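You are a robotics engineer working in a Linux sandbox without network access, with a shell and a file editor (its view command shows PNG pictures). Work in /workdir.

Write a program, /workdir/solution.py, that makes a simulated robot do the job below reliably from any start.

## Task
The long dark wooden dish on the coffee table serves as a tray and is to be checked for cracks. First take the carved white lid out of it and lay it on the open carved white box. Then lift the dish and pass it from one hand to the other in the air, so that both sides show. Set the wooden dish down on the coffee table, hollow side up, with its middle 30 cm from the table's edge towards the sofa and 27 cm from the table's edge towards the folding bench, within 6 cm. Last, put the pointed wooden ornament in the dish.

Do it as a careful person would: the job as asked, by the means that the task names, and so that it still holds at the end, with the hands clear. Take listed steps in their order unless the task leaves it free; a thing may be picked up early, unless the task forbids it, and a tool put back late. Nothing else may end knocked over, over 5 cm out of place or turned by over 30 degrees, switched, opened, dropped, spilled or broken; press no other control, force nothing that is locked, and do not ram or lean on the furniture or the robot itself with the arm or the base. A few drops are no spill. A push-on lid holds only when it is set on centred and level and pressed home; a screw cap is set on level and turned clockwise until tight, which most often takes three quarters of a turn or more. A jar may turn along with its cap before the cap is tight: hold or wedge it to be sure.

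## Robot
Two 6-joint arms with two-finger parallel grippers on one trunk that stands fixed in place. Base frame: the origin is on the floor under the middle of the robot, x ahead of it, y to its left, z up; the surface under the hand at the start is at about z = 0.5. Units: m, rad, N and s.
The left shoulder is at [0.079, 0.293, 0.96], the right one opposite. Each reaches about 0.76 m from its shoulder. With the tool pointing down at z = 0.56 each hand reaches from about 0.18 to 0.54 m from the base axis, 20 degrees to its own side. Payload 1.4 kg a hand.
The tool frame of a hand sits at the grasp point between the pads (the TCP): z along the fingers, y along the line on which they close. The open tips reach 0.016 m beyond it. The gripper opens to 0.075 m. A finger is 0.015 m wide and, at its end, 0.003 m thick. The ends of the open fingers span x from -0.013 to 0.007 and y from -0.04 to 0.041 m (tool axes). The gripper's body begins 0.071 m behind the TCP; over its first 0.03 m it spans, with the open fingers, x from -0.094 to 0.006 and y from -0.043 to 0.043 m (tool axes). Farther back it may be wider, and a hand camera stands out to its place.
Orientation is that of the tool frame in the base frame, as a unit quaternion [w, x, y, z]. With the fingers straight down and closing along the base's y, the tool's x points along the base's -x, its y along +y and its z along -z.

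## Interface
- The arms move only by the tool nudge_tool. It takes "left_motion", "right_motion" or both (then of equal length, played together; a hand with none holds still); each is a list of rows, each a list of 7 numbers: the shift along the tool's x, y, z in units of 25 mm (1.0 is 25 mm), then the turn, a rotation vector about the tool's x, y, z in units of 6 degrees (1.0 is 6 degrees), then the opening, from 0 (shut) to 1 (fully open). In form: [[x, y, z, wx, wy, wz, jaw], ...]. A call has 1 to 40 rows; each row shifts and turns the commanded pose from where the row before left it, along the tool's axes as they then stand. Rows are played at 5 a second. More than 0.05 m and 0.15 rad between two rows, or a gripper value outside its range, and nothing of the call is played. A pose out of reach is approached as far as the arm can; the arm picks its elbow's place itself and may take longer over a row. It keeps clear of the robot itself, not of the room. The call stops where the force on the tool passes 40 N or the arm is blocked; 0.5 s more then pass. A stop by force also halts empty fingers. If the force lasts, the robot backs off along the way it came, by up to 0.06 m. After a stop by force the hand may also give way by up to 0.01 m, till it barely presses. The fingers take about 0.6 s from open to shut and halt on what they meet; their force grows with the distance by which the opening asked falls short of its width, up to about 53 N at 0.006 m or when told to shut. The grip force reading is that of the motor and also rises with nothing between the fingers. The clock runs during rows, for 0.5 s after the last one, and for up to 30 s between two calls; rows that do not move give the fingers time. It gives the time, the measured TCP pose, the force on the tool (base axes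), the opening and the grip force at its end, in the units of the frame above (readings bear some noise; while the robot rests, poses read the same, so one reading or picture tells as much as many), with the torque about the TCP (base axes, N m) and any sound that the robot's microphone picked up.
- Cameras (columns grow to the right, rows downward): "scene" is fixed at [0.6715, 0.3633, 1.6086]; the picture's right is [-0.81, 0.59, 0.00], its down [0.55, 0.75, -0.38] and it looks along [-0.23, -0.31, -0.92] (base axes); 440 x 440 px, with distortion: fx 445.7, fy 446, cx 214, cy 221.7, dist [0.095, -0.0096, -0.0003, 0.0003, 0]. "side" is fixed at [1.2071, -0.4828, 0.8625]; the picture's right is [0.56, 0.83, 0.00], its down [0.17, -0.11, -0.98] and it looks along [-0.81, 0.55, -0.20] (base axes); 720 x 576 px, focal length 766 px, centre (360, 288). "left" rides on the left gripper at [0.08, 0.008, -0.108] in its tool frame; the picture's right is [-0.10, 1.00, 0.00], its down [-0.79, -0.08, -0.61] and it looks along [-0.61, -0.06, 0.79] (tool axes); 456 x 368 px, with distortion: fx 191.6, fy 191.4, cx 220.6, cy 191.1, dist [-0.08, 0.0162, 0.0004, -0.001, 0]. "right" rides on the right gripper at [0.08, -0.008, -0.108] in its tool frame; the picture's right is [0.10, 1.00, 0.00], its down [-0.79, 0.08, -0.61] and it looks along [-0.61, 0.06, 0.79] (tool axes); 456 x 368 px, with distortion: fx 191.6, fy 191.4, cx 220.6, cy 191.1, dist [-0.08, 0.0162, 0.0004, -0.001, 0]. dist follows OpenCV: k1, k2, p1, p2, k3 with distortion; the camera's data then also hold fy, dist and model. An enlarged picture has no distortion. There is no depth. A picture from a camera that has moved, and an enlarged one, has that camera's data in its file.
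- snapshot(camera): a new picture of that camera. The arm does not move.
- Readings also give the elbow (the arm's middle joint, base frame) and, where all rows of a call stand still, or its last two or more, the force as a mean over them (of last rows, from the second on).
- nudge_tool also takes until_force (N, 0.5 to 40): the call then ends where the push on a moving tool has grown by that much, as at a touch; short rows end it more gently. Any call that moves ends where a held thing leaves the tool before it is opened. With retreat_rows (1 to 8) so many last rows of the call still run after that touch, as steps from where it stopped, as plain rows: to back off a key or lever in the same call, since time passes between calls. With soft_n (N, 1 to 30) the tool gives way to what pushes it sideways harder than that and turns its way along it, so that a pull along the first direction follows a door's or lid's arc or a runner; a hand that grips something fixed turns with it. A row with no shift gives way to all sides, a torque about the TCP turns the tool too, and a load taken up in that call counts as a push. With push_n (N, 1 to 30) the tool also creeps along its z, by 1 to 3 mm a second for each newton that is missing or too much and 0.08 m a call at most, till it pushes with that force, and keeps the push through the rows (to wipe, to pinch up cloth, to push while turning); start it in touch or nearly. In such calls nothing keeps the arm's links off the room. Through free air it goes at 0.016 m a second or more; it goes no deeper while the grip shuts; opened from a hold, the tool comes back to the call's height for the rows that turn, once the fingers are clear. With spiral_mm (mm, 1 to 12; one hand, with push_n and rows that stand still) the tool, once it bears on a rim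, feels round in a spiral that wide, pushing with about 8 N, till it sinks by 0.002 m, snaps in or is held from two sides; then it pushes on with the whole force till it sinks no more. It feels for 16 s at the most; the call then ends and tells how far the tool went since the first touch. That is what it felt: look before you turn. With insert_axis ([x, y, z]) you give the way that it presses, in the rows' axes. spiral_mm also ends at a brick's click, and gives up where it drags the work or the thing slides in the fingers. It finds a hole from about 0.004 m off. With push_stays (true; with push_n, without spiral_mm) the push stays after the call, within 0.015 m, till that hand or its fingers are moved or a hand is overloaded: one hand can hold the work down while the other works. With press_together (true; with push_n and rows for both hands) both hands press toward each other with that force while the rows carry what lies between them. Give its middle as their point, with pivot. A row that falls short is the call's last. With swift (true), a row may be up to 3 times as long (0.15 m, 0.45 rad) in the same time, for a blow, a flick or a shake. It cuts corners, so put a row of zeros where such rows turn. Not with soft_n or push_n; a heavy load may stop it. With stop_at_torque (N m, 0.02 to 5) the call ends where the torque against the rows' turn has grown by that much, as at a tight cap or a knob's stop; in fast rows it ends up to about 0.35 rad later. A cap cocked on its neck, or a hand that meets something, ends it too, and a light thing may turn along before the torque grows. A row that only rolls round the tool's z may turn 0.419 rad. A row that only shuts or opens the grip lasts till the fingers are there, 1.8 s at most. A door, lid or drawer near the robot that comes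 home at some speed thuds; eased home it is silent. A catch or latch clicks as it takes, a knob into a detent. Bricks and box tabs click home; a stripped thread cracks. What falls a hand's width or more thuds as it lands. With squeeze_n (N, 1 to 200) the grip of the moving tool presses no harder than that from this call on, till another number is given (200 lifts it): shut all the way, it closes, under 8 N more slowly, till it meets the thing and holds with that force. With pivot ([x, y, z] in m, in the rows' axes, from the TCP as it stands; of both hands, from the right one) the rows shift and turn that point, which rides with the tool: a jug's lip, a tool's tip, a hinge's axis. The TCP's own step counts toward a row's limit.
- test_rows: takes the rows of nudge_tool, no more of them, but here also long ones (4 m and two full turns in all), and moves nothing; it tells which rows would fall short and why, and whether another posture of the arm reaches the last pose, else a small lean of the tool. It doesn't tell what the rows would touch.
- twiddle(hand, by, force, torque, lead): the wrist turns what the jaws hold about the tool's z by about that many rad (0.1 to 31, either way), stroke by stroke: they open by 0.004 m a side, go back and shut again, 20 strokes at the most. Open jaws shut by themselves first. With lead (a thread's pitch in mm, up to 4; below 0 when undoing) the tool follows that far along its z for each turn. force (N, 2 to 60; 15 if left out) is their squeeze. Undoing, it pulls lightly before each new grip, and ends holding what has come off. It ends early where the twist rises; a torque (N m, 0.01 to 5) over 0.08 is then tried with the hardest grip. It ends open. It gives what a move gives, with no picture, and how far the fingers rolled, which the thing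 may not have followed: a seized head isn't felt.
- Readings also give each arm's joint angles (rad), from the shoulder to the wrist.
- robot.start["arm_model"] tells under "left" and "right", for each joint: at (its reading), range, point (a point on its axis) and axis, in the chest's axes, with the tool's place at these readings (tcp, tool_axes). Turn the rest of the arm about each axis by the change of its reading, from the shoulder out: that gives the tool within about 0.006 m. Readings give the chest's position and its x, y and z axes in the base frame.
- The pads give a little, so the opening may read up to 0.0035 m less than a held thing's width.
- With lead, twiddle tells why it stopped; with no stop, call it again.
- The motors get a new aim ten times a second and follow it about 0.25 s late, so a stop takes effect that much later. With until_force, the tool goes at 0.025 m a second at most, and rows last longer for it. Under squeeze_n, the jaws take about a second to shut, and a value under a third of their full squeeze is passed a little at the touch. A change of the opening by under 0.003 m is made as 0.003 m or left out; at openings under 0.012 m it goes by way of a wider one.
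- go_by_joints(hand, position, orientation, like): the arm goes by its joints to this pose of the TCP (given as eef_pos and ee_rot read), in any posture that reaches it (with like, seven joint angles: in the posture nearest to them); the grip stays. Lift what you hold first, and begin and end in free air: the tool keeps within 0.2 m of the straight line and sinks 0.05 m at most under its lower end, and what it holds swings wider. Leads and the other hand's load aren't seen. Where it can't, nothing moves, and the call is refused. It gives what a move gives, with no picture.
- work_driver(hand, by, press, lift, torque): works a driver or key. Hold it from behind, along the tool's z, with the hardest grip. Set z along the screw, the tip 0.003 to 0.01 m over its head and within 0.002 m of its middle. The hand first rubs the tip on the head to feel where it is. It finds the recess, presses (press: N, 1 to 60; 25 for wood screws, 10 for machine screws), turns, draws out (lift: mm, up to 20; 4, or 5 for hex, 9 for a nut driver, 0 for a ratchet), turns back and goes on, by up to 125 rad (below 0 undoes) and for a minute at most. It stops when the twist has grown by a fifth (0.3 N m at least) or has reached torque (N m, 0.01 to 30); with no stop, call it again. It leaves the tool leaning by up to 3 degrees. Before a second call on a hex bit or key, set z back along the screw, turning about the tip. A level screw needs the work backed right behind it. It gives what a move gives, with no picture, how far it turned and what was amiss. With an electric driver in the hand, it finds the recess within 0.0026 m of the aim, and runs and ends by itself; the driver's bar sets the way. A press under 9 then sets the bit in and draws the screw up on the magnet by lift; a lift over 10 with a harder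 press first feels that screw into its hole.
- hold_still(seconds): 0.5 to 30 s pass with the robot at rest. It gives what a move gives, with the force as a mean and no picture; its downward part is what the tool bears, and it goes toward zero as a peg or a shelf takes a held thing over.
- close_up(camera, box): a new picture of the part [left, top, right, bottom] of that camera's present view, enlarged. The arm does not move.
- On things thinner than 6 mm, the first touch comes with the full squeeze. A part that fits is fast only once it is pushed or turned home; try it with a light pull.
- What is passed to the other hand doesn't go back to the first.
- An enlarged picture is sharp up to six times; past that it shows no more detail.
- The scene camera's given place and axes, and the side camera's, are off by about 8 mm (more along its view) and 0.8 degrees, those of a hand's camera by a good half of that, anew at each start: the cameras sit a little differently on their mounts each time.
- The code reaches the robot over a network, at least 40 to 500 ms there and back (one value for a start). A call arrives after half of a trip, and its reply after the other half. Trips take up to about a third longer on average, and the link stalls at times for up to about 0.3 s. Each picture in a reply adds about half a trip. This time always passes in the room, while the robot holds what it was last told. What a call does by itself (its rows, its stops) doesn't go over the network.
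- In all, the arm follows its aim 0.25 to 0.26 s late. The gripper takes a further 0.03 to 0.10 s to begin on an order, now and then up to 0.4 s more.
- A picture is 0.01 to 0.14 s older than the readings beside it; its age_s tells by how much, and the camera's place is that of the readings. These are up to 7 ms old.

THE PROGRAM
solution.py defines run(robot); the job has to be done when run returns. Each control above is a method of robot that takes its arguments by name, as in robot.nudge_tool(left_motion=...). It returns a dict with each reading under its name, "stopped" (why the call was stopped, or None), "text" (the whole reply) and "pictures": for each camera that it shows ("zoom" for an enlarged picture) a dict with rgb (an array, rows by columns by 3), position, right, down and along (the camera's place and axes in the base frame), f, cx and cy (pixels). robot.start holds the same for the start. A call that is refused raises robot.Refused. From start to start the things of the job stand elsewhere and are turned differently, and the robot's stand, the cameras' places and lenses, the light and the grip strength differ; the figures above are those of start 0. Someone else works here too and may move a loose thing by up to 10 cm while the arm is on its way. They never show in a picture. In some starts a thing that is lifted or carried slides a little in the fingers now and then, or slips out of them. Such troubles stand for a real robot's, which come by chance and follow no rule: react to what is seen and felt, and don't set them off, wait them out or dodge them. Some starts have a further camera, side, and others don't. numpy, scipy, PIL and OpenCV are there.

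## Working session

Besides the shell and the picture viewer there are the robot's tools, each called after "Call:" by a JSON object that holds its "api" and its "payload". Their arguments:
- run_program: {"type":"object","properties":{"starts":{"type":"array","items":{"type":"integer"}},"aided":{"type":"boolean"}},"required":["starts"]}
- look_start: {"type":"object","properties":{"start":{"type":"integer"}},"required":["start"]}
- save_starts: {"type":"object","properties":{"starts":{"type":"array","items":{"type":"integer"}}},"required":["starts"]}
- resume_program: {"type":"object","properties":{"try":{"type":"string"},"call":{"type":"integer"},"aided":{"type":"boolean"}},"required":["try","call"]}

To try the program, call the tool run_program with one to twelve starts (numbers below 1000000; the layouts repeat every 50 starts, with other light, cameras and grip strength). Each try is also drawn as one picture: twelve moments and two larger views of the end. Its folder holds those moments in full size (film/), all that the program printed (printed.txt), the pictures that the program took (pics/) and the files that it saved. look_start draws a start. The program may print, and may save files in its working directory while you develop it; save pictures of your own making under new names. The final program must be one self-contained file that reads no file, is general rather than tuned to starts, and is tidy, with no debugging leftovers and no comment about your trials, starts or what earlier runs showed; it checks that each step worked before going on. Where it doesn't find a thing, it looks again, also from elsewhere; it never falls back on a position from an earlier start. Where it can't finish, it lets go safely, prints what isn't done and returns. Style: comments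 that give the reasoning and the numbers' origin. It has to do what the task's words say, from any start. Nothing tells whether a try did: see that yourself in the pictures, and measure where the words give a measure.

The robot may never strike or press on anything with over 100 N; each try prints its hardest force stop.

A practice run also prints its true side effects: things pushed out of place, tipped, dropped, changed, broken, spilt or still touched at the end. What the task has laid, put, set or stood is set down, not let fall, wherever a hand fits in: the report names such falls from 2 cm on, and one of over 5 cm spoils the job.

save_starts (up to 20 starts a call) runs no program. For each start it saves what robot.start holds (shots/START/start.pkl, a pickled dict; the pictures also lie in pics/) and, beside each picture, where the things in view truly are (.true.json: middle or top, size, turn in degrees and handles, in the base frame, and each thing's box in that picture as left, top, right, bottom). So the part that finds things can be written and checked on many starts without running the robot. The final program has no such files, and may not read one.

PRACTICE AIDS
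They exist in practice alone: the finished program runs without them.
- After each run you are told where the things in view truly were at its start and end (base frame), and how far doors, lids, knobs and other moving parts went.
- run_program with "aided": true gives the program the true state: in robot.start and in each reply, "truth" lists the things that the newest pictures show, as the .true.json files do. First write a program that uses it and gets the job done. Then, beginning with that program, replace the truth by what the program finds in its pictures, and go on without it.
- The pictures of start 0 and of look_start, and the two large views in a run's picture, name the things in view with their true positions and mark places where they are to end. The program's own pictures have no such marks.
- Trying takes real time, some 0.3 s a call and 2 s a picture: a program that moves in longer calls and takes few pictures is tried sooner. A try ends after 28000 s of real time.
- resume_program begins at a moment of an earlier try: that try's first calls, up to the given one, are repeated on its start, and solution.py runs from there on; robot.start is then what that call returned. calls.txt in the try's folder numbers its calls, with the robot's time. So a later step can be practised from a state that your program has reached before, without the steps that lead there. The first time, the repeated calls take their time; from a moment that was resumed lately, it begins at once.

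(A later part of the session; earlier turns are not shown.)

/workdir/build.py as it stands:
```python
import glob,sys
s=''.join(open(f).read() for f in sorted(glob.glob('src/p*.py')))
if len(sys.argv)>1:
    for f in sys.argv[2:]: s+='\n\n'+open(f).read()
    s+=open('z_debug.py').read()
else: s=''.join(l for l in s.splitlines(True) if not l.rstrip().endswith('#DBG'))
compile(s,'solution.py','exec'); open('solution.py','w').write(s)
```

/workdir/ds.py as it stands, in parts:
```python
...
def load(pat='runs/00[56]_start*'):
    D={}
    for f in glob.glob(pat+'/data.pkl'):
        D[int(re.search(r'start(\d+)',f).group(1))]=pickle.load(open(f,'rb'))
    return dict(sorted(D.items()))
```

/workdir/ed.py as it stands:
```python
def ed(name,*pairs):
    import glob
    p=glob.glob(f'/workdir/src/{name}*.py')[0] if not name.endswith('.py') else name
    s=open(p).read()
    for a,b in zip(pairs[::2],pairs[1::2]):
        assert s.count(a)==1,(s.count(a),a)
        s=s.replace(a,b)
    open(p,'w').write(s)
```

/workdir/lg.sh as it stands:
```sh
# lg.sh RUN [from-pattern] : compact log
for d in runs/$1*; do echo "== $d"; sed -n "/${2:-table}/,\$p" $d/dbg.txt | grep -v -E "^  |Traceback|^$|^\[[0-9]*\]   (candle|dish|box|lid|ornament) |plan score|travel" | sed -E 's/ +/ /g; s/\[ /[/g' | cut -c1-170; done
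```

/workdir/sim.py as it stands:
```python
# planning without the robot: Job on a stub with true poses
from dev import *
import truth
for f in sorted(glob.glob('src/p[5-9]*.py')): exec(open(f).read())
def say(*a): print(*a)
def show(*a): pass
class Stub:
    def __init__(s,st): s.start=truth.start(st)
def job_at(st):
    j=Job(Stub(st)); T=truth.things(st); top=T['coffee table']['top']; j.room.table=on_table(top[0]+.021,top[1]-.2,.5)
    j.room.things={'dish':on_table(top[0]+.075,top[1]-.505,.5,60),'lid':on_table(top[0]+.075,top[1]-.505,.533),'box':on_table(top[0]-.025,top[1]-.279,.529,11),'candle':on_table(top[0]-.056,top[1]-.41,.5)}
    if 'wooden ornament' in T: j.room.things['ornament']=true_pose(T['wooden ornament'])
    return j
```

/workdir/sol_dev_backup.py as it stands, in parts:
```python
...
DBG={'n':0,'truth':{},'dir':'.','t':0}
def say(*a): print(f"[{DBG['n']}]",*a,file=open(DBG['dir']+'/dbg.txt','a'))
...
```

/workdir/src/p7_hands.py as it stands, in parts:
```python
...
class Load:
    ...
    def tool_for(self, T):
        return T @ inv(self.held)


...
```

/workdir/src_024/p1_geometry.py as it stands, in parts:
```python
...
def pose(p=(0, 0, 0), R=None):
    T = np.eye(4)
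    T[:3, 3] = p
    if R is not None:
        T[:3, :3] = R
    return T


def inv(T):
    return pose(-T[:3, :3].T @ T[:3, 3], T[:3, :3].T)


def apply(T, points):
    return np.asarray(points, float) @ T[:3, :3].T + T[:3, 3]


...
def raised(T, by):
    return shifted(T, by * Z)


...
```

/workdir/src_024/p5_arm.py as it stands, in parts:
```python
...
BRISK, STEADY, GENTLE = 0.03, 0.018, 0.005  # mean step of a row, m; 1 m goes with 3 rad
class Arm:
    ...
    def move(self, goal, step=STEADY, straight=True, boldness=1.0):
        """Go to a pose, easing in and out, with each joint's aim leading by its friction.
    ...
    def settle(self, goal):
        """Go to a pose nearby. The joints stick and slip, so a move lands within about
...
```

```bash
cd /workdir && python - <<'E'
from ed import ed
ed('p8','''        arm.settle(arm.load.tool_for(raised(seat, 0.009)))
        arm.move(arm.load.tool_for(raised(seat, -0.003)), GENTLE, boldness=0.9)
''','''        arm.move(arm.load.tool_for(raised(seat, 0.012)), GENTLE)
        # Pressed on the rim, the soft arm would slide 5 mm outward; so the plug only just touches.
        arm.settle(arm.load.tool_for(raised(seat, 0.005)))
''','np.hypot(*own[:2, 3]) < 0.01 and','np.hypot(*own[:2, 3]) < 0.008 and','Centred within 10 mm','Centred within 8 mm')
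ed('p5','''        for _ in range(4):
            miss = np.abs(apply(inv(goal), self.pose[:3, 3]))
''','''        for _ in range(5):
            miss = np.abs(apply(inv(goal), self.pose[:3, 3]))
            say("   settle", (apply(inv(goal), self.pose[:3, 3]) * 1000).round(1))  #DBG
''')
E
cat t10.py; python build.py dev; (time timeout 560 python t10.py 27 25 0 3 11 1 4 36) 2>&1 | cut -c1-200
```

```text
import sim
from sim import *
from multiprocessing import Pool
sim.side_view=lambda *a:None
def one(st):
    j=job_at(st); t0=time.time(); out=[]
    if 'ornament' not in j.room.things: return f'{st} -'
    sim.say=lambda *a: out.append(' '.join(map(str,a)))
    try:
        a,g,seat=j.plan_lid(j.arms); out.append(f'lid {180-lean(g):.0f}')
        first,meeting,second,place=j.plan_pass(j.right,j.left)
        out.append(f'meet {six(meeting)[:3].round()} {heading(meeting):.0f} x {second[0,3]*1000:.0f} yaw {heading(place)%180:.0f} roll {lean(place):.0f}')
        d=j.room.things.pop('dish'); j.left.load=Load('dish',inv(second)); j.travel=lambda *a:None; j.left.move=lambda *a:None; j.check_load=lambda *a:None
        j.show_underside(j.left,place); out[-1]=out[-1].split()[-1]
        j.room.things['dish']=levelled(place,.5); a,g,gap,p=best_of(j.ornament_plans(),'orn'); out.append(f'{a.name[0]} {gap[1]} t{180-lean(g):.0f}')
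    except Setback as e: out.append('FAIL '+str(e))
    return f"{st} {j.dish_goal()[:2].round(2)} {(j.room.things['ornament'][:2,3]-j.dish_goal()[:2]).round(2)} "+re.sub(r' +',' ','|'.join(out).replace('plan score','').replace('. ',' ').replace('.]',']'))+f' {time.time()-t0:.0f}s'
with Pool(4) as p:
    for l in p.map(one,[int(a) for a in sys.argv[1:]]): print(l)
27 [0.44 0.38] [ 0.11 -0.17]  0.68|lid 27| 0.93| 0.34|meet [ 580 -120 730] 40 x -5 yaw 50 roll 8| 0.55|95| 0.3|l 0.035 t21 12s
25 [0.49 0.28] [ 0.19 -0.21]  0.8|lid 21| 0.66| 0.11|meet [ 580 -120 730] 60 x -4 yaw 30 roll 8| 0.57|110| 0.12|l 0.069 t66 9s
0 [0.49 0.38] [ 0.19 -0.22]  0.45|lid 36| 0.91| 0.59|meet [ 580 -120 730] 40 x -5 yaw 50 roll 8| 0.55|95| 0.9|l 0.035 t63 11s
3 [0.44 0.28] [ 0.14 -0.11]  0.9|lid 15| 0.67| 0.41|meet [ 580 -120 730] 60 x -4 yaw 30 roll 8| 0.61|110| 0.41|l 0.069 t58 8s
11 [0.44 0.28] [ 0.16 -0.25]  0.9|lid 15| 0.67| 0.67|meet [ 580 -120 730] 60 x 5 yaw 140 roll 8| 0.49|110| 1.0|l 0.035 t63 11s
1 [0.44 0.33] [ 0.2  -0.19]  0.84|lid 18| 0.92| 0.67|meet [ 580 -120 730] 40 x -5 yaw 40 roll 8| 0.56|110| 1.0|l 0.035 t49 10s
4 [0.44 0.38] [-0.02 -0.13]  0.68|lid 27| 0.93| 0.46|meet [ 580 -120 730] 50 x -3 yaw 20 roll 3| 0.55|110| 1.0|l 0.035 t0 5s
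36 [0.44 0.23] [ 0.15 -0.17]  0.9|lid 15| 0.66| 0.58|meet [ 580 -120 730] 50 x -5 yaw 40 roll 8| 0.5|110| 0.6|l 0.069 t58 7s

real	0m20.006s
user	0m38.973s
sys	0m0.090s
```

```bash
cd /workdir && (time timeout 560 python t10.py $(seq 0 39)) 2>&1 | awk -F'|' '{print $1,"|",$4,"|",$5,"|",$8,"|",$9}' | sed -E 's/ +/ /g; s/meet \[ ?//; s/ [0-9]+s$//' | cut -c1-120 | head -40
```

```text
0 [0.49 0.38] [ 0.19 -0.22] 0.45 | 0.59 | 580 -120 730] 40 x -5 yaw 50 roll 8 | 0.9 | l 0.035 t63
1 [0.44 0.33] [ 0.2 -0.19] 0.84 | 0.67 | 580 -120 730] 40 x -5 yaw 40 roll 8 | 1.0 | l 0.035 t49
2 [0.44 0.38] [ 0.12 -0.2 ] 0.68 | 0.68 | 580 -120 730] 40 x -5 yaw 50 roll 8 | 1.0 | l 0.035 t21
3 [0.44 0.28] [ 0.14 -0.11] 0.9 | 0.41 | 580 -120 730] 60 x -4 yaw 30 roll 8 | 0.41 | l 0.069 t58
4 [0.44 0.38] [-0.02 -0.13] 0.68 | 0.46 | 580 -120 730] 50 x -3 yaw 20 roll 3 | 1.0 | l 0.035 t0
5 [0.44 0.33] [ 0.09 -0.21] 0.84 | 0.67 | 580 -120 730] 40 x -5 yaw 40 roll 8 | 1.0 | l 0.035 t21
6 [0.44 0.33] [ 0.13 -0.2 ] 0.84 | 0.54 | 580 -120 730] 40 x -5 yaw 40 roll 8 | 0.48 | l 0.069 t58
7 [0.44 0.33] [ 0.16 -0.24] 0.84 | 0.66 | 580 -120 730] 40 x -5 yaw 50 roll 8 | 0.6 | l 0.069 t58
8 [0.49 0.38] [ 0.12 -0.1 ] 0.45 | 0.59 | 580 -120 730] 40 x -5 yaw 50 roll 8 | 1.0 | l 0.035 t42
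9 [0.44 0.33] [ 0.06 -0.16] 0.84 | 0.67 | 580 -120 730] 40 x -5 yaw 40 roll 8 | 1.0 | l 0.035 t14
10 [0.44 0.28] [ 0.1 -0.13] 0.9 | 0.63 | 580 -120 730] 60 x -4 yaw 20 roll 8 | 1.0 | l 0.035 t21
11 [0.44 0.28] [ 0.16 -0.25] 0.9 | 0.67 | 580 -120 730] 60 x 5 yaw 140 roll 8 | 1.0 | l 0.035 t63
12 [0.44 0.28] [ 0.15 -0.18] 0.9 | 0.63 | 580 -120 730] 60 x -4 yaw 20 roll 8 | 1.0 | l 0.035 t35
13 [0.44 0.33] [ 0.06 -0.1 ] 0.84 | 0.51 | 580 -120 730] 40 x -5 yaw 40 roll 8 | 1.0 | l 0.035 t0
14 [0.49 0.33] [ 0.14 -0.12] 0.73 | 0.61 | 580 -120 730] 40 x -5 yaw 50 roll 8 | 1.0 | l 0.035 t63
15 [0.44 0.33] [ 0.05 -0.12] 0.84 | 0.67 | 580 -120 730] 40 x -5 yaw 40 roll 8 | 1.0 | l 0.035 t0
16 [0.44 0.33] [ 0.09 -0.18] 0.84 | 0.67 | 580 -120 730] 40 x -5 yaw 40 roll 8 | 0.88 | l 0.035 t42
17 [0.44 0.33] [ 0.08 -0.15] 0.84 | 0.67 | 580 -120 730] 40 x -5 yaw 40 roll 8 | 1.0 | l 0.035 t14
18 [0.44 0.28] [ 0.18 -0.16] 0.9 | 0.64 | 580 -120 730] 60 x -4 yaw 20 roll 8 | 0.91 | l 0.035 t56
19 [0.44 0.33] [-0.06 -0.16] 0.69 | 0.59 | 580 -120 730] 60 x -4 yaw 30 roll 8 | 1.0 | l 0.035 t0
20 [0.44 0.38] [ 0.01 -0.11] 0.68 | 0.37 | 580 -120 730] 50 x -3 yaw 20 roll 3 | 1.0 | l 0.035 t0
21 [0.44 0.33] [ 0.16 -0.13] 0.84 | 0.67 | 580 -120 730] 40 x -5 yaw 40 roll 8 | 1.0 | l 0.035 t49
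22 [0.44 0.33] [ 0.16 -0.19] 0.84 | 0.66 | 580 -120 730] 40 x -5 yaw 50 roll 8 | 0.6 | l 0.069 t58
23 [0.44 0.33] [ 0.1 -0.08] 0.84 | 0.58 | 580 -120 730] 40 x -5 yaw 50 roll 8 | 1.0 | l 0.035 t14
24 [0.44 0.33] [-0.06 -0.18] 0.76 | 0.61 | 580 -120 730] 40 x -5 yaw 40 roll 8 | 1.0 | l 0.035 t0
25 [0.49 0.28] [ 0.19 -0.21] 0.8 | 0.11 | 580 -120 730] 60 x -4 yaw 30 roll 8 | 0.12 | l 0.069 t66
26 [0.44 0.33] [ 0.11 -0.24] 0.84 | 0.67 | 580 -120 730] 40 x -5 yaw 40 roll 8 | 1.0 | l 0.035 t28
27 [0.44 0.38] [ 0.11 -0.17] 0.68 | 0.34 | 580 -120 730] 40 x -5 yaw 50 roll 8 | 0.3 | l 0.035 t21
28 [0.49 0.33] [ 0.05 -0.13] 0.73 | 0.6 | 580 -120 730] 40 x -5 yaw 50 roll 8 | 1.0 | l 0.035 t21
29 [0.44 0.38] [ 0.19 -0.18] 0.68 | 0.68 | 580 -120 730] 40 x -5 yaw 50 roll 8 | 0.68 | l 0.035 t70
30 [0.49 0.33] [ 0.14 -0.12] 0.73 | 0.58 | 580 -120 730] 40 x -5 yaw 40 roll 8 | 0.6 | l 0.069 t58
31 [0.44 0.28] [ 0.06 -0.13] 0.9 | 0.63 | 580 -120 730] 60 x -4 yaw 20 roll 8 | 1.0 | l 0.035 t7
32 [0.44 0.33] [ 0.13 -0.14] 0.84 | 0.67 | 580 -120 730] 40 x -5 yaw 40 roll 8 | 1.0 | l 0.035 t28
33 [0.49 0.33] [ 0.18 -0.21] 0.73 | 0.42 | 580 -120 730] 40 x -5 yaw 50 roll 8 | 0.41 | l 0.069 t62
34 [0.49 0.28] [ 0.03 -0.1 ] 0.8 | 0.54 | 580 -120 730] 60 x -4 yaw 20 roll 8 | 1.0 | l 0.035 t14
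35 [0.44 0.28] [ 0.18 -0.17] 0.9 | 0.63 | 580 -120 730] 60 x -4 yaw 20 roll 8 | 1.0 | l 0.035 t49
36 [0.44 0.23] [ 0.15 -0.17] 0.9 | 0.58 | 580 -120 730] 50 x -5 yaw 40 roll 8 | 0.6 | l 0.069 t58
37 [0.44 0.28] [ 0.1 -0.18] 0.9 | 0.64 | 580 -120 730] 60 x -4 yaw 20 roll 8 | 1.0 | l 0.035 t28
38 [0.49 0.33] [ 0.13 -0.18] 0.73 | 0.58 | 580 -120 730] 40 x -5 yaw 40 roll 8 | 0.6 | l 0.069 t58
39 [0.44 0.33] [ 0.12 -0.24] 0.84 | 0.67 | 580 -120 730] 40 x -5 yaw 40 roll 8 | 1.0 | l 0.035 t35
```

Call:
{"api": "run_program", "payload": {"starts": [25,27,7,33,3,19,29,14,30,34]}}

```text
start 25: the program ran to its end; ended at 258 s after 129 calls; force stops 0; side effects: none; picture: runs/027_start25/film.png
truly, at the start (base frame, m): carved lid middle [0.545, -0.225, 0.535], turned -90.0 degrees; carved box middle [0.445, 0.001, 0.541], turned -79.0 degrees; wooden dish middle [0.545, -0.225, 0.546], turned -120.0 degrees; coffee table top [0.47, 0.28, 0.5], turned -90.0 degrees; wooden ornament middle [0.678, 0.071, 0.571], turned 82.0 degrees; glass coaster middle [0.447, 0.001, 0.526], turned -80.0 degrees; glass lid middle [0.414, -0.13, 0.628], turned -90.0 degrees; glass coaster middle [0.447, 0.002, 0.521], turned -81.0 degrees; glass coaster middle [0.447, 0.001, 0.516], turned -80.0 degrees; glass coaster middle [0.447, 0.002, 0.511], turned -82.0 degrees; coaster stand middle [0.447, 0.002, 0.523], turned -81.0 degrees; jar candle middle [0.414, -0.13, 0.562], turned 148.0 degrees
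truly, at the end (base frame, m): carved lid middle [0.444, 0.001, 0.556], turned -79.0 degrees; carved box middle [0.445, 0.001, 0.541], turned -79.0 degrees; wooden dish middle [0.481, 0.281, 0.546], turned -146.0 degrees; coffee table top [0.47, 0.28, 0.5], turned -90.0 degrees; wooden ornament middle [0.483, 0.281, 0.599], turned 126.0 degrees
Done.

start 27: the program ran to its end; ended at 217 s after 134 calls; force stops 0; side effects: none; picture: runs/027_start27/film.png
truly, at the start (base frame, m): carved lid middle [0.495, -0.125, 0.535], turned -90.0 degrees; carved box middle [0.395, 0.101, 0.541], turned -79.0 degrees; wooden dish middle [0.495, -0.125, 0.546], turned -120.0 degrees; coffee table top [0.42, 0.38, 0.5], turned -90.0 degrees; wooden ornament middle [0.553, 0.205, 0.571], turned -108.0 degrees; glass lid middle [0.364, -0.03, 0.628], turned -90.0 degrees; jar candle middle [0.364, -0.03, 0.562], turned 148.0 degrees; glass coaster middle [0.397, 0.101, 0.526], turned -80.0 degrees; glass coaster middle [0.397, 0.102, 0.521], turned -81.0 degrees; glass coaster middle [0.397, 0.101, 0.516], turned -80.0 degrees; glass coaster middle [0.397, 0.102, 0.511], turned -82.0 degrees; coaster stand middle [0.397, 0.102, 0.523], turned -81.0 degrees
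truly, at the end (base frame, m): carved lid middle [0.393, 0.101, 0.557], turned -79.0 degrees; carved box middle [0.395, 0.101, 0.541], turned -79.0 degrees; wooden dish middle [0.443, 0.37, 0.546], turned -130.0 degrees; coffee table top [0.42, 0.38, 0.5], turned -90.0 degrees; wooden ornament middle [0.442, 0.37, 0.6], turned 142.0 degrees
Done.

start 7: the program ran to its end; ended at 208 s after 126 calls; force stops 0; side effects: none; picture: runs/027_start7/film.png
truly, at the start (base frame, m): carved lid middle [0.495, -0.175, 0.535], turned -90.0 degrees; carved box middle [0.395, 0.051, 0.541], turned -79.0 degrees; wooden dish middle [0.495, -0.175, 0.546], turned -120.0 degrees; coffee table top [0.42, 0.33, 0.5], turned -90.0 degrees; wooden ornament middle [0.606, 0.092, 0.571], turned 34.0 degrees; glass lid middle [0.364, -0.08, 0.628], turned -90.0 degrees; jar candle middle [0.364, -0.08, 0.562], turned 148.0 degrees; glass coaster middle [0.397, 0.051, 0.526], turned -80.0 degrees; glass coaster middle [0.397, 0.052, 0.521], turned -81.0 degrees; glass coaster middle [0.397, 0.051, 0.516], turned -80.0 degrees; glass coaster middle [0.397, 0.052, 0.511], turned -82.0 degrees; coaster stand middle [0.397, 0.052, 0.523], turned -81.0 degrees
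truly, at the end (base frame, m): carved lid middle [0.396, 0.051, 0.556], turned -79.0 degrees; carved box middle [0.395, 0.051, 0.541], turned -79.0 degrees; wooden dish middle [0.435, 0.32, 0.546], turned -133.0 degrees; coffee table top [0.42, 0.33, 0.5], turned -90.0 degrees; wooden ornament middle [0.435, 0.317, 0.599], turned 150.0 degrees
Done.

start 33: the program ran to its end; ended at 206 s after 129 calls; force stops 0; side effects: none; picture: runs/027_start33/film.png
truly, at the start (base frame, m): carved lid middle [0.545, -0.175, 0.535], turned -90.0 degrees; carved box middle [0.445, 0.051, 0.541], turned -79.0 degrees; wooden dish middle [0.545, -0.175, 0.546], turned -120.0 degrees; coffee table top [0.47, 0.33, 0.5], turned -90.0 degrees; wooden ornament middle [0.673, 0.119, 0.571], turned 71.0 degrees; glass lid middle [0.414, -0.08, 0.628], turned -90.0 degrees; glass coaster middle [0.447, 0.051, 0.526], turned -80.0 degrees; glass coaster middle [0.447, 0.052, 0.521], turned -81.0 degrees; glass coaster middle [0.447, 0.051, 0.516], turned -80.0 degrees; glass coaster middle [0.447, 0.052, 0.511], turned -82.0 degrees; coaster stand middle [0.447, 0.052, 0.523], turned -81.0 degrees; jar candle middle [0.414, -0.08, 0.562], turned 148.0 degrees
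truly, at the end (base frame, m): carved lid middle [0.445, 0.05, 0.556], turned -79.0 degrees; carved box middle [0.445, 0.051, 0.541], turned -79.0 degrees; wooden dish middle [0.486, 0.312, 0.546], turned -128.0 degrees; coffee table top [0.47, 0.33, 0.5], turned -90.0 degrees; wooden ornament middle [0.486, 0.314, 0.6], turned 143.0 degrees
Done.

start 3: the program ran to its end; ended at 166 s after 144 calls; force stops 0; side effects: none; picture: runs/027_start3/film.png
truly, at the start (base frame, m): carved lid middle [0.495, -0.225, 0.535], turned -90.0 degrees; carved box middle [0.395, 0.001, 0.541], turned -79.0 degrees; wooden dish middle [0.495, -0.225, 0.546], turned -120.0 degrees; coffee table top [0.42, 0.28, 0.5], turned -90.0 degrees; wooden ornament middle [0.577, 0.166, 0.571], turned -93.0 degrees; glass lid middle [0.364, -0.13, 0.628], turned -90.0 degrees; glass coaster middle [0.397, 0.001, 0.526], turned -80.0 degrees; glass coaster middle [0.397, 0.002, 0.521], turned -81.0 degrees; jar candle middle [0.364, -0.13, 0.562], turned 148.0 degrees; glass coaster middle [0.397, 0.001, 0.516], turned -80.0 degrees; glass coaster middle [0.397, 0.002, 0.511], turned -82.0 degrees; coaster stand middle [0.397, 0.002, 0.523], turned -81.0 degrees
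truly, at the end (base frame, m): carved lid middle [0.393, -0.001, 0.557], turned -78.0 degrees; carved box middle [0.395, 0.0, 0.541], turned -79.0 degrees; wooden dish middle [0.429, 0.273, 0.546], turned -138.0 degrees; coffee table top [0.42, 0.28, 0.5], turned -90.0 degrees; wooden ornament middle [0.577, 0.166, 0.571], turned -93.0 degrees
Setback: the left arm was stopped: out of reach
Setback: no end of the dish is within reach
Setback: no end of the dish is within reach
Setback: no end of the dish is within reach
Setback: no end of the dish is within reach
Setback: no end of the dish is within reach
Setback: no end of the dish is within reach
Setback: no end of the dish is within reach
Setback: no end of the dish is within reach
Setback: no end of the dish is within reach
Setback: no end of the dish is within reach
Setback: no end of the dish is within reach
Setback: no end of the dish is within reach
Not done: the dish has not been passed from hand to hand; the ornament is not in the dish

start 19: the program ran to its end; ended at 190 s after 139 calls; force stops 0; side effects: none; picture: runs/027_start19/film.png
truly, at the start (base frame, m): carved lid middle [0.495, -0.175, 0.535], turned -90.0 degrees; carved box middle [0.395, 0.051, 0.541], turned -79.0 degrees; wooden dish middle [0.495, -0.175, 0.546], turned -120.0 degrees; coffee table top [0.42, 0.33, 0.5], turned -90.0 degrees; wooden ornament middle [0.385, 0.165, 0.571], turned 47.0 degrees; glass lid middle [0.364, -0.08, 0.628], turned -90.0 degrees; jar candle middle [0.364, -0.08, 0.562], turned 148.0 degrees; glass coaster middle [0.397, 0.051, 0.526], turned -80.0 degrees; glass coaster middle [0.397, 0.052, 0.521], turned -81.0 degrees; glass coaster middle [0.397, 0.051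, 0.516], turned -80.0 degrees; glass coaster middle [0.397, 0.052, 0.511], turned -82.0 degrees; coaster stand middle [0.397, 0.052, 0.523], turned -81.0 degrees
truly, at the end (base frame, m): carved lid middle [0.394, 0.051, 0.558], turned -79.0 degrees; carved box middle [0.396, 0.048, 0.541], turned -79.0 degrees; wooden dish middle [0.43, 0.317, 0.546], turned -157.0 degrees; coffee table top [0.42, 0.33, 0.5], turned -90.0 degrees; wooden ornament middle [0.385, 0.165, 0.571], turned 47.0 degrees
Setback: the left arm was stopped: out of reach
Setback: the left arm was stopped: out of reach
Setback: no end of the dish is within reach
Setback: no end of the dish is within reach
Setback: no end of the dish is within reach
Setback: no end of the dish is within reach
Setback: no end of the dish is within reach
Setback: no end of the dish is within reach
Setback: no end of the dish is within reach
Setback: no end of the dish is within reach
Setback: no end of the dish is within reach
Setback: no end of the dish is within reach
Setback: no end of the dish is within reach
Not done: the dish has not been passed from hand to hand; the ornament is not in the dish

start 29: the program ran to its end; ended at 223 s after 137 calls; force stops 0; side effects: none; picture: runs/027_start29/film.png
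truly, at the start (base frame, m): carved lid middle [0.495, -0.125, 0.535], turned -90.0 degrees; carved box middle [0.395, 0.101, 0.541], turned -79.0 degrees; wooden dish middle [0.495, -0.125, 0.546], turned -120.0 degrees; coffee table top [0.42, 0.38, 0.5], turned -90.0 degrees; wooden ornament middle [0.627, 0.197, 0.571], turned 41.0 degrees; glass lid middle [0.364, -0.03, 0.628], turned -90.0 degrees; jar candle middle [0.364, -0.03, 0.562], turned 148.0 degrees; glass coaster middle [0.397, 0.101, 0.526], turned -80.0 degrees; glass coaster middle [0.397, 0.102, 0.521], turned -81.0 degrees; glass coaster middle [0.397, 0.101, 0.516], turned -80.0 degrees; glass coaster middle [0.397, 0.102, 0.511], turned -82.0 degrees; coaster stand middle [0.397, 0.102, 0.523], turned -81.0 degrees
truly, at the end (base frame, m): carved lid middle [0.393, 0.101, 0.557], turned -79.0 degrees; carved box middle [0.395, 0.101, 0.541], turned -79.0 degrees; wooden dish middle [0.449, 0.379, 0.546], turned -131.0 degrees; coffee table top [0.42, 0.38, 0.5], turned -90.0 degrees; wooden ornament middle [0.454, 0.38, 0.6], turned -39.0 degrees
Done.

start 14: the program ran to its end; ended at 232 s after 127 calls; force stops 0; side effects: none; picture: runs/027_start14/film.png
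truly, at the start (base frame, m): carved lid middle [0.545, -0.175, 0.535], turned -90.0 degrees; carved box middle [0.445, 0.051, 0.541], turned -79.0 degrees; wooden dish middle [0.545, -0.175, 0.546], turned -120.0 degrees; coffee table top [0.47, 0.33, 0.5], turned -90.0 degrees; wooden ornament middle [0.634, 0.21, 0.571], turned -51.0 degrees; glass lid middle [0.414, -0.08, 0.628], turned -90.0 degrees; jar candle middle [0.414, -0.08, 0.562], turned 148.0 degrees; glass coaster middle [0.447, 0.051, 0.526], turned -80.0 degrees; glass coaster middle [0.447, 0.052, 0.521], turned -81.0 degrees; glass coaster middle [0.447, 0.051, 0.516], turned -80.0 degrees; glass coaster middle [0.447, 0.052, 0.511], turned -82.0 degrees; coaster stand middle [0.447, 0.052, 0.523], turned -81.0 degrees
truly, at the end (base frame, m): carved lid middle [0.444, 0.049, 0.557], turned -79.0 degrees; carved box middle [0.445, 0.051, 0.541], turned -79.0 degrees; wooden dish middle [0.503, 0.325, 0.546], turned -130.0 degrees; coffee table top [0.47, 0.33, 0.5], turned -90.0 degrees; wooden ornament middle [0.506, 0.325, 0.6], turned -41.0 degrees
Done.

start 30: the program ran to its end; ended at 229 s after 145 calls; force stops 0; side effects: none; picture: runs/027_start30/film.png
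truly, at the start (base frame, m): carved lid middle [0.545, -0.175, 0.535], turned -90.0 degrees; carved box middle [0.445, 0.051, 0.541], turned -79.0 degrees; wooden dish middle [0.545, -0.175, 0.546], turned -120.0 degrees; coffee table top [0.47, 0.33, 0.5], turned -90.0 degrees; wooden ornament middle [0.626, 0.206, 0.571], turned 107.0 degrees; glass lid middle [0.414, -0.08, 0.628], turned -90.0 degrees; glass coaster middle [0.447, 0.051, 0.526], turned -80.0 degrees; glass coaster middle [0.447, 0.052, 0.521], turned -81.0 degrees; glass coaster middle [0.447, 0.051, 0.516], turned -80.0 degrees; glass coaster middle [0.447, 0.052, 0.511], turned -82.0 degrees; coaster stand middle [0.447, 0.052, 0.523], turned -81.0 degrees; jar candle middle [0.414, -0.08, 0.562], turned 148.0 degrees
truly, at the end (base frame, m): carved lid middle [0.445, 0.048, 0.558], turned -79.0 degrees; carved box middle [0.445, 0.051, 0.541], turned -79.0 degrees; wooden dish middle [0.486, 0.321, 0.546], turned -140.0 degrees; coffee table top [0.47, 0.33, 0.5], turned -90.0 degrees; wooden ornament middle [0.485, 0.318, 0.599], turned 128.0 degrees
Setback: the left arm was stopped: stopped in row 5 (left hand): the held thing left the tool; the commanded pose is now the measured one
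Done.

start 34: the program ran to its end; ended at 132 s after 75 calls; force stops 0; side effects: long dish is still touched; picture: runs/027_start34/film.png
truly, at the start (base frame, m): carved lid middle [0.545, -0.225, 0.535], turned -90.0 degrees; carved box middle [0.445, 0.001, 0.541], turned -79.0 degrees; wooden dish middle [0.545, -0.225, 0.546], turned -120.0 degrees; coffee table top [0.47, 0.28, 0.5], turned -90.0 degrees; wooden ornament middle [0.524, 0.176, 0.571], turned 12.0 degrees; glass lid middle [0.414, -0.13, 0.628], turned -90.0 degrees; jar candle middle [0.414, -0.13, 0.562], turned 148.0 degrees; glass coaster middle [0.447, 0.001, 0.526], turned -80.0 degrees; glass coaster middle [0.447, 0.002, 0.521], turned -81.0 degrees; glass coaster middle [0.447, 0.001, 0.516], turned -80.0 degrees; glass coaster middle [0.447, 0.002, 0.511], turned -82.0 degrees; coaster stand middle [0.447, 0.002, 0.523], turned -81.0 degrees
truly, at the end (base frame, m): carved lid middle [0.443, 0.0, 0.557], turned -79.0 degrees; carved box middle [0.445, 0.001, 0.541], turned -79.0 degrees; wooden dish middle [0.577, -0.052, 0.773], turned -118.0 degrees; coffee table top [0.47, 0.28, 0.5], turned -90.0 degrees; wooden ornament middle [0.524, 0.176, 0.571], turned 12.0 degrees; glass lid middle [0.414, -0.13, 0.628], turned -90.0 degrees; jar candle middle [0.414, -0.13, 0.562], turned 148.0 degrees; glass coaster middle [0.447, 0.001, 0.526], turned -80.0 degrees; glass coaster middle [0.447, 0.002, 0.521], turned -81.0 degrees; glass coaster middle [0.447, 0.001, 0.516], turned -80.0 degrees; glass coaster middle [0.447, 0.002, 0.511], turned -82.0 degrees; coaster stand middle [0.447, 0.002, 0.523], turned -81.0 degrees
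Setback: the dish is not seen where it was
Setback: the right arm has no free way
Setback: the right arm has no free way
Setback: the right arm has no free way
Setback: the right arm has no free way
Setback: the right arm has no free way
Setback: the right arm has no free way
Setback: the right arm has no free way
Setback: the right arm has no free way
Setback: the right arm has no free way
Setback: the right arm has no free way
Setback: the right arm has no free way
Setback: the right arm has no free way
Not done: the dish has not been passed from hand to hand; the dish is not at its place; the ornament is not in the dish
```

```bash
cd /workdir; for s in 3 19 34; do bash lg.sh 027_start$s/ "STEP pass" 2>/dev/null | grep -v -E "lower|offset|room|settle" | head -n 19 | cut -c1-140; done; python - <<'E'
import pickle
for s in (3,19):
    L=pickle.load(open(f'runs/027_start{s}/rec.pkl','rb'))
    for n,l in enumerate(L):
        if n and 'out of reach' in l[2].get('text',''): print(s,n,{a:len(b) for a,b in l[1].items()},l[2]['left_eef_pos'],l[2]['left_joint angles'],[x for x in l[2]['text'].splitlines() if 'out of reach' in x])
E
```

```text
== runs/027_start3/calls.txt
== runs/027_start3/d002_fingers.jpg
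== runs/027_start3/d004_fingers.jpg
== runs/027_start3/d010_findornament.jpg
== runs/027_start3/d013_lid.jpg
== runs/027_start3/d015_lid.jpg
== runs/027_start3/d022_heldlid.jpg
== runs/027_start3/d026_box.jpg
== runs/027_start3/d028_heldlid.jpg
== runs/027_start3/d042_findornament.jpg
== runs/027_start3/d045_dish.jpg
== runs/027_start3/d047_dish.jpg
== runs/027_start3/d052_helddish.jpg
== runs/027_start3/d054_helddish.jpg
== runs/027_start3/d059_dish.jpg
== runs/027_start3/d061_dish.jpg
== runs/027_start3/d070_helddish.jpg
== runs/027_start3/d076_helddish.jpg
== runs/027_start3/d100_findornament.jpg
== runs/027_start19/calls.txt
== runs/027_start19/d002_fingers.jpg
== runs/027_start19/d004_fingers.jpg
== runs/027_start19/d010_findornament.jpg
== runs/027_start19/d014_lid.jpg
== runs/027_start19/d016_lid.jpg
== runs/027_start19/d025_heldlid.jpg
== runs/027_start19/d029_box.jpg
== runs/027_start19/d031_heldlid.jpg
== runs/027_start19/d045_findornament.jpg
== runs/027_start19/d048_dish.jpg
== runs/027_start19/d050_dish.jpg
== runs/027_start19/d055_helddish.jpg
== runs/027_start19/d057_helddish.jpg
== runs/027_start19/d061_dish.jpg
== runs/027_start19/d063_dish.jpg
== runs/027_start19/d072_helddish.jpg
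== runs/027_start19/d080_helddish.jpg
== runs/027_start19/d099_findornament.jpg
== runs/027_start34/calls.txt
== runs/027_start34/d002_fingers.jpg
== runs/027_start34/d004_fingers.jpg
== runs/027_start34/d010_findornament.jpg
== runs/027_start34/d013_lid.jpg
== runs/027_start34/d015_lid.jpg
== runs/027_start34/d025_heldlid.jpg
== runs/027_start34/d029_box.jpg
== runs/027_start34/d031_heldlid.jpg
== runs/027_start34/d042_findornament.jpg
== runs/027_start34/d045_dish.jpg
== runs/027_start34/d047_dish.jpg
== runs/027_start34/d052_helddish.jpg
== runs/027_start34/d055_helddish.jpg
== runs/027_start34/d059_dish.jpg
== runs/027_start34/d061_dish.jpg
== runs/027_start34/dbg.txt
== runs/027_start34/film
== runs/027_start34/film.png
3 72 {'left_motion': 23} [0.4465, 0.1254, 0.7872] [0.204, 0.864, 0.0, 2.539, -1.454, 1.251, 1.297] ['left hand out of reach, approached as far as the arm can: row 13 (row 13: joint 4 at its end (1 is at the shoulder); short by 0.013 m and 0.017 rad)']
19 74 {'left_motion': 25} [0.4723, 0.1209, 0.7515] [0.264, 0.991, 0.0, 2.414, -1.445, 1.421, 1.243] ['left hand out of reach, approached as far as the arm can: row 14 (row 14: joint 4 at its end (1 is at the shoulder); short by 0.027 m and 0.035 rad)']
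19 76 {'left_motion': 15} [0.4707, 0.1446, 0.7506] [0.171, 0.995, 0.0, 2.429, -1.456, 1.306, 1.197] ['left hand out of reach, approached as far as the arm can: row 4 (row 4: joint 4 at its end (1 is at the shoulder); short by 0.018 m and 0.017 rad)']
```

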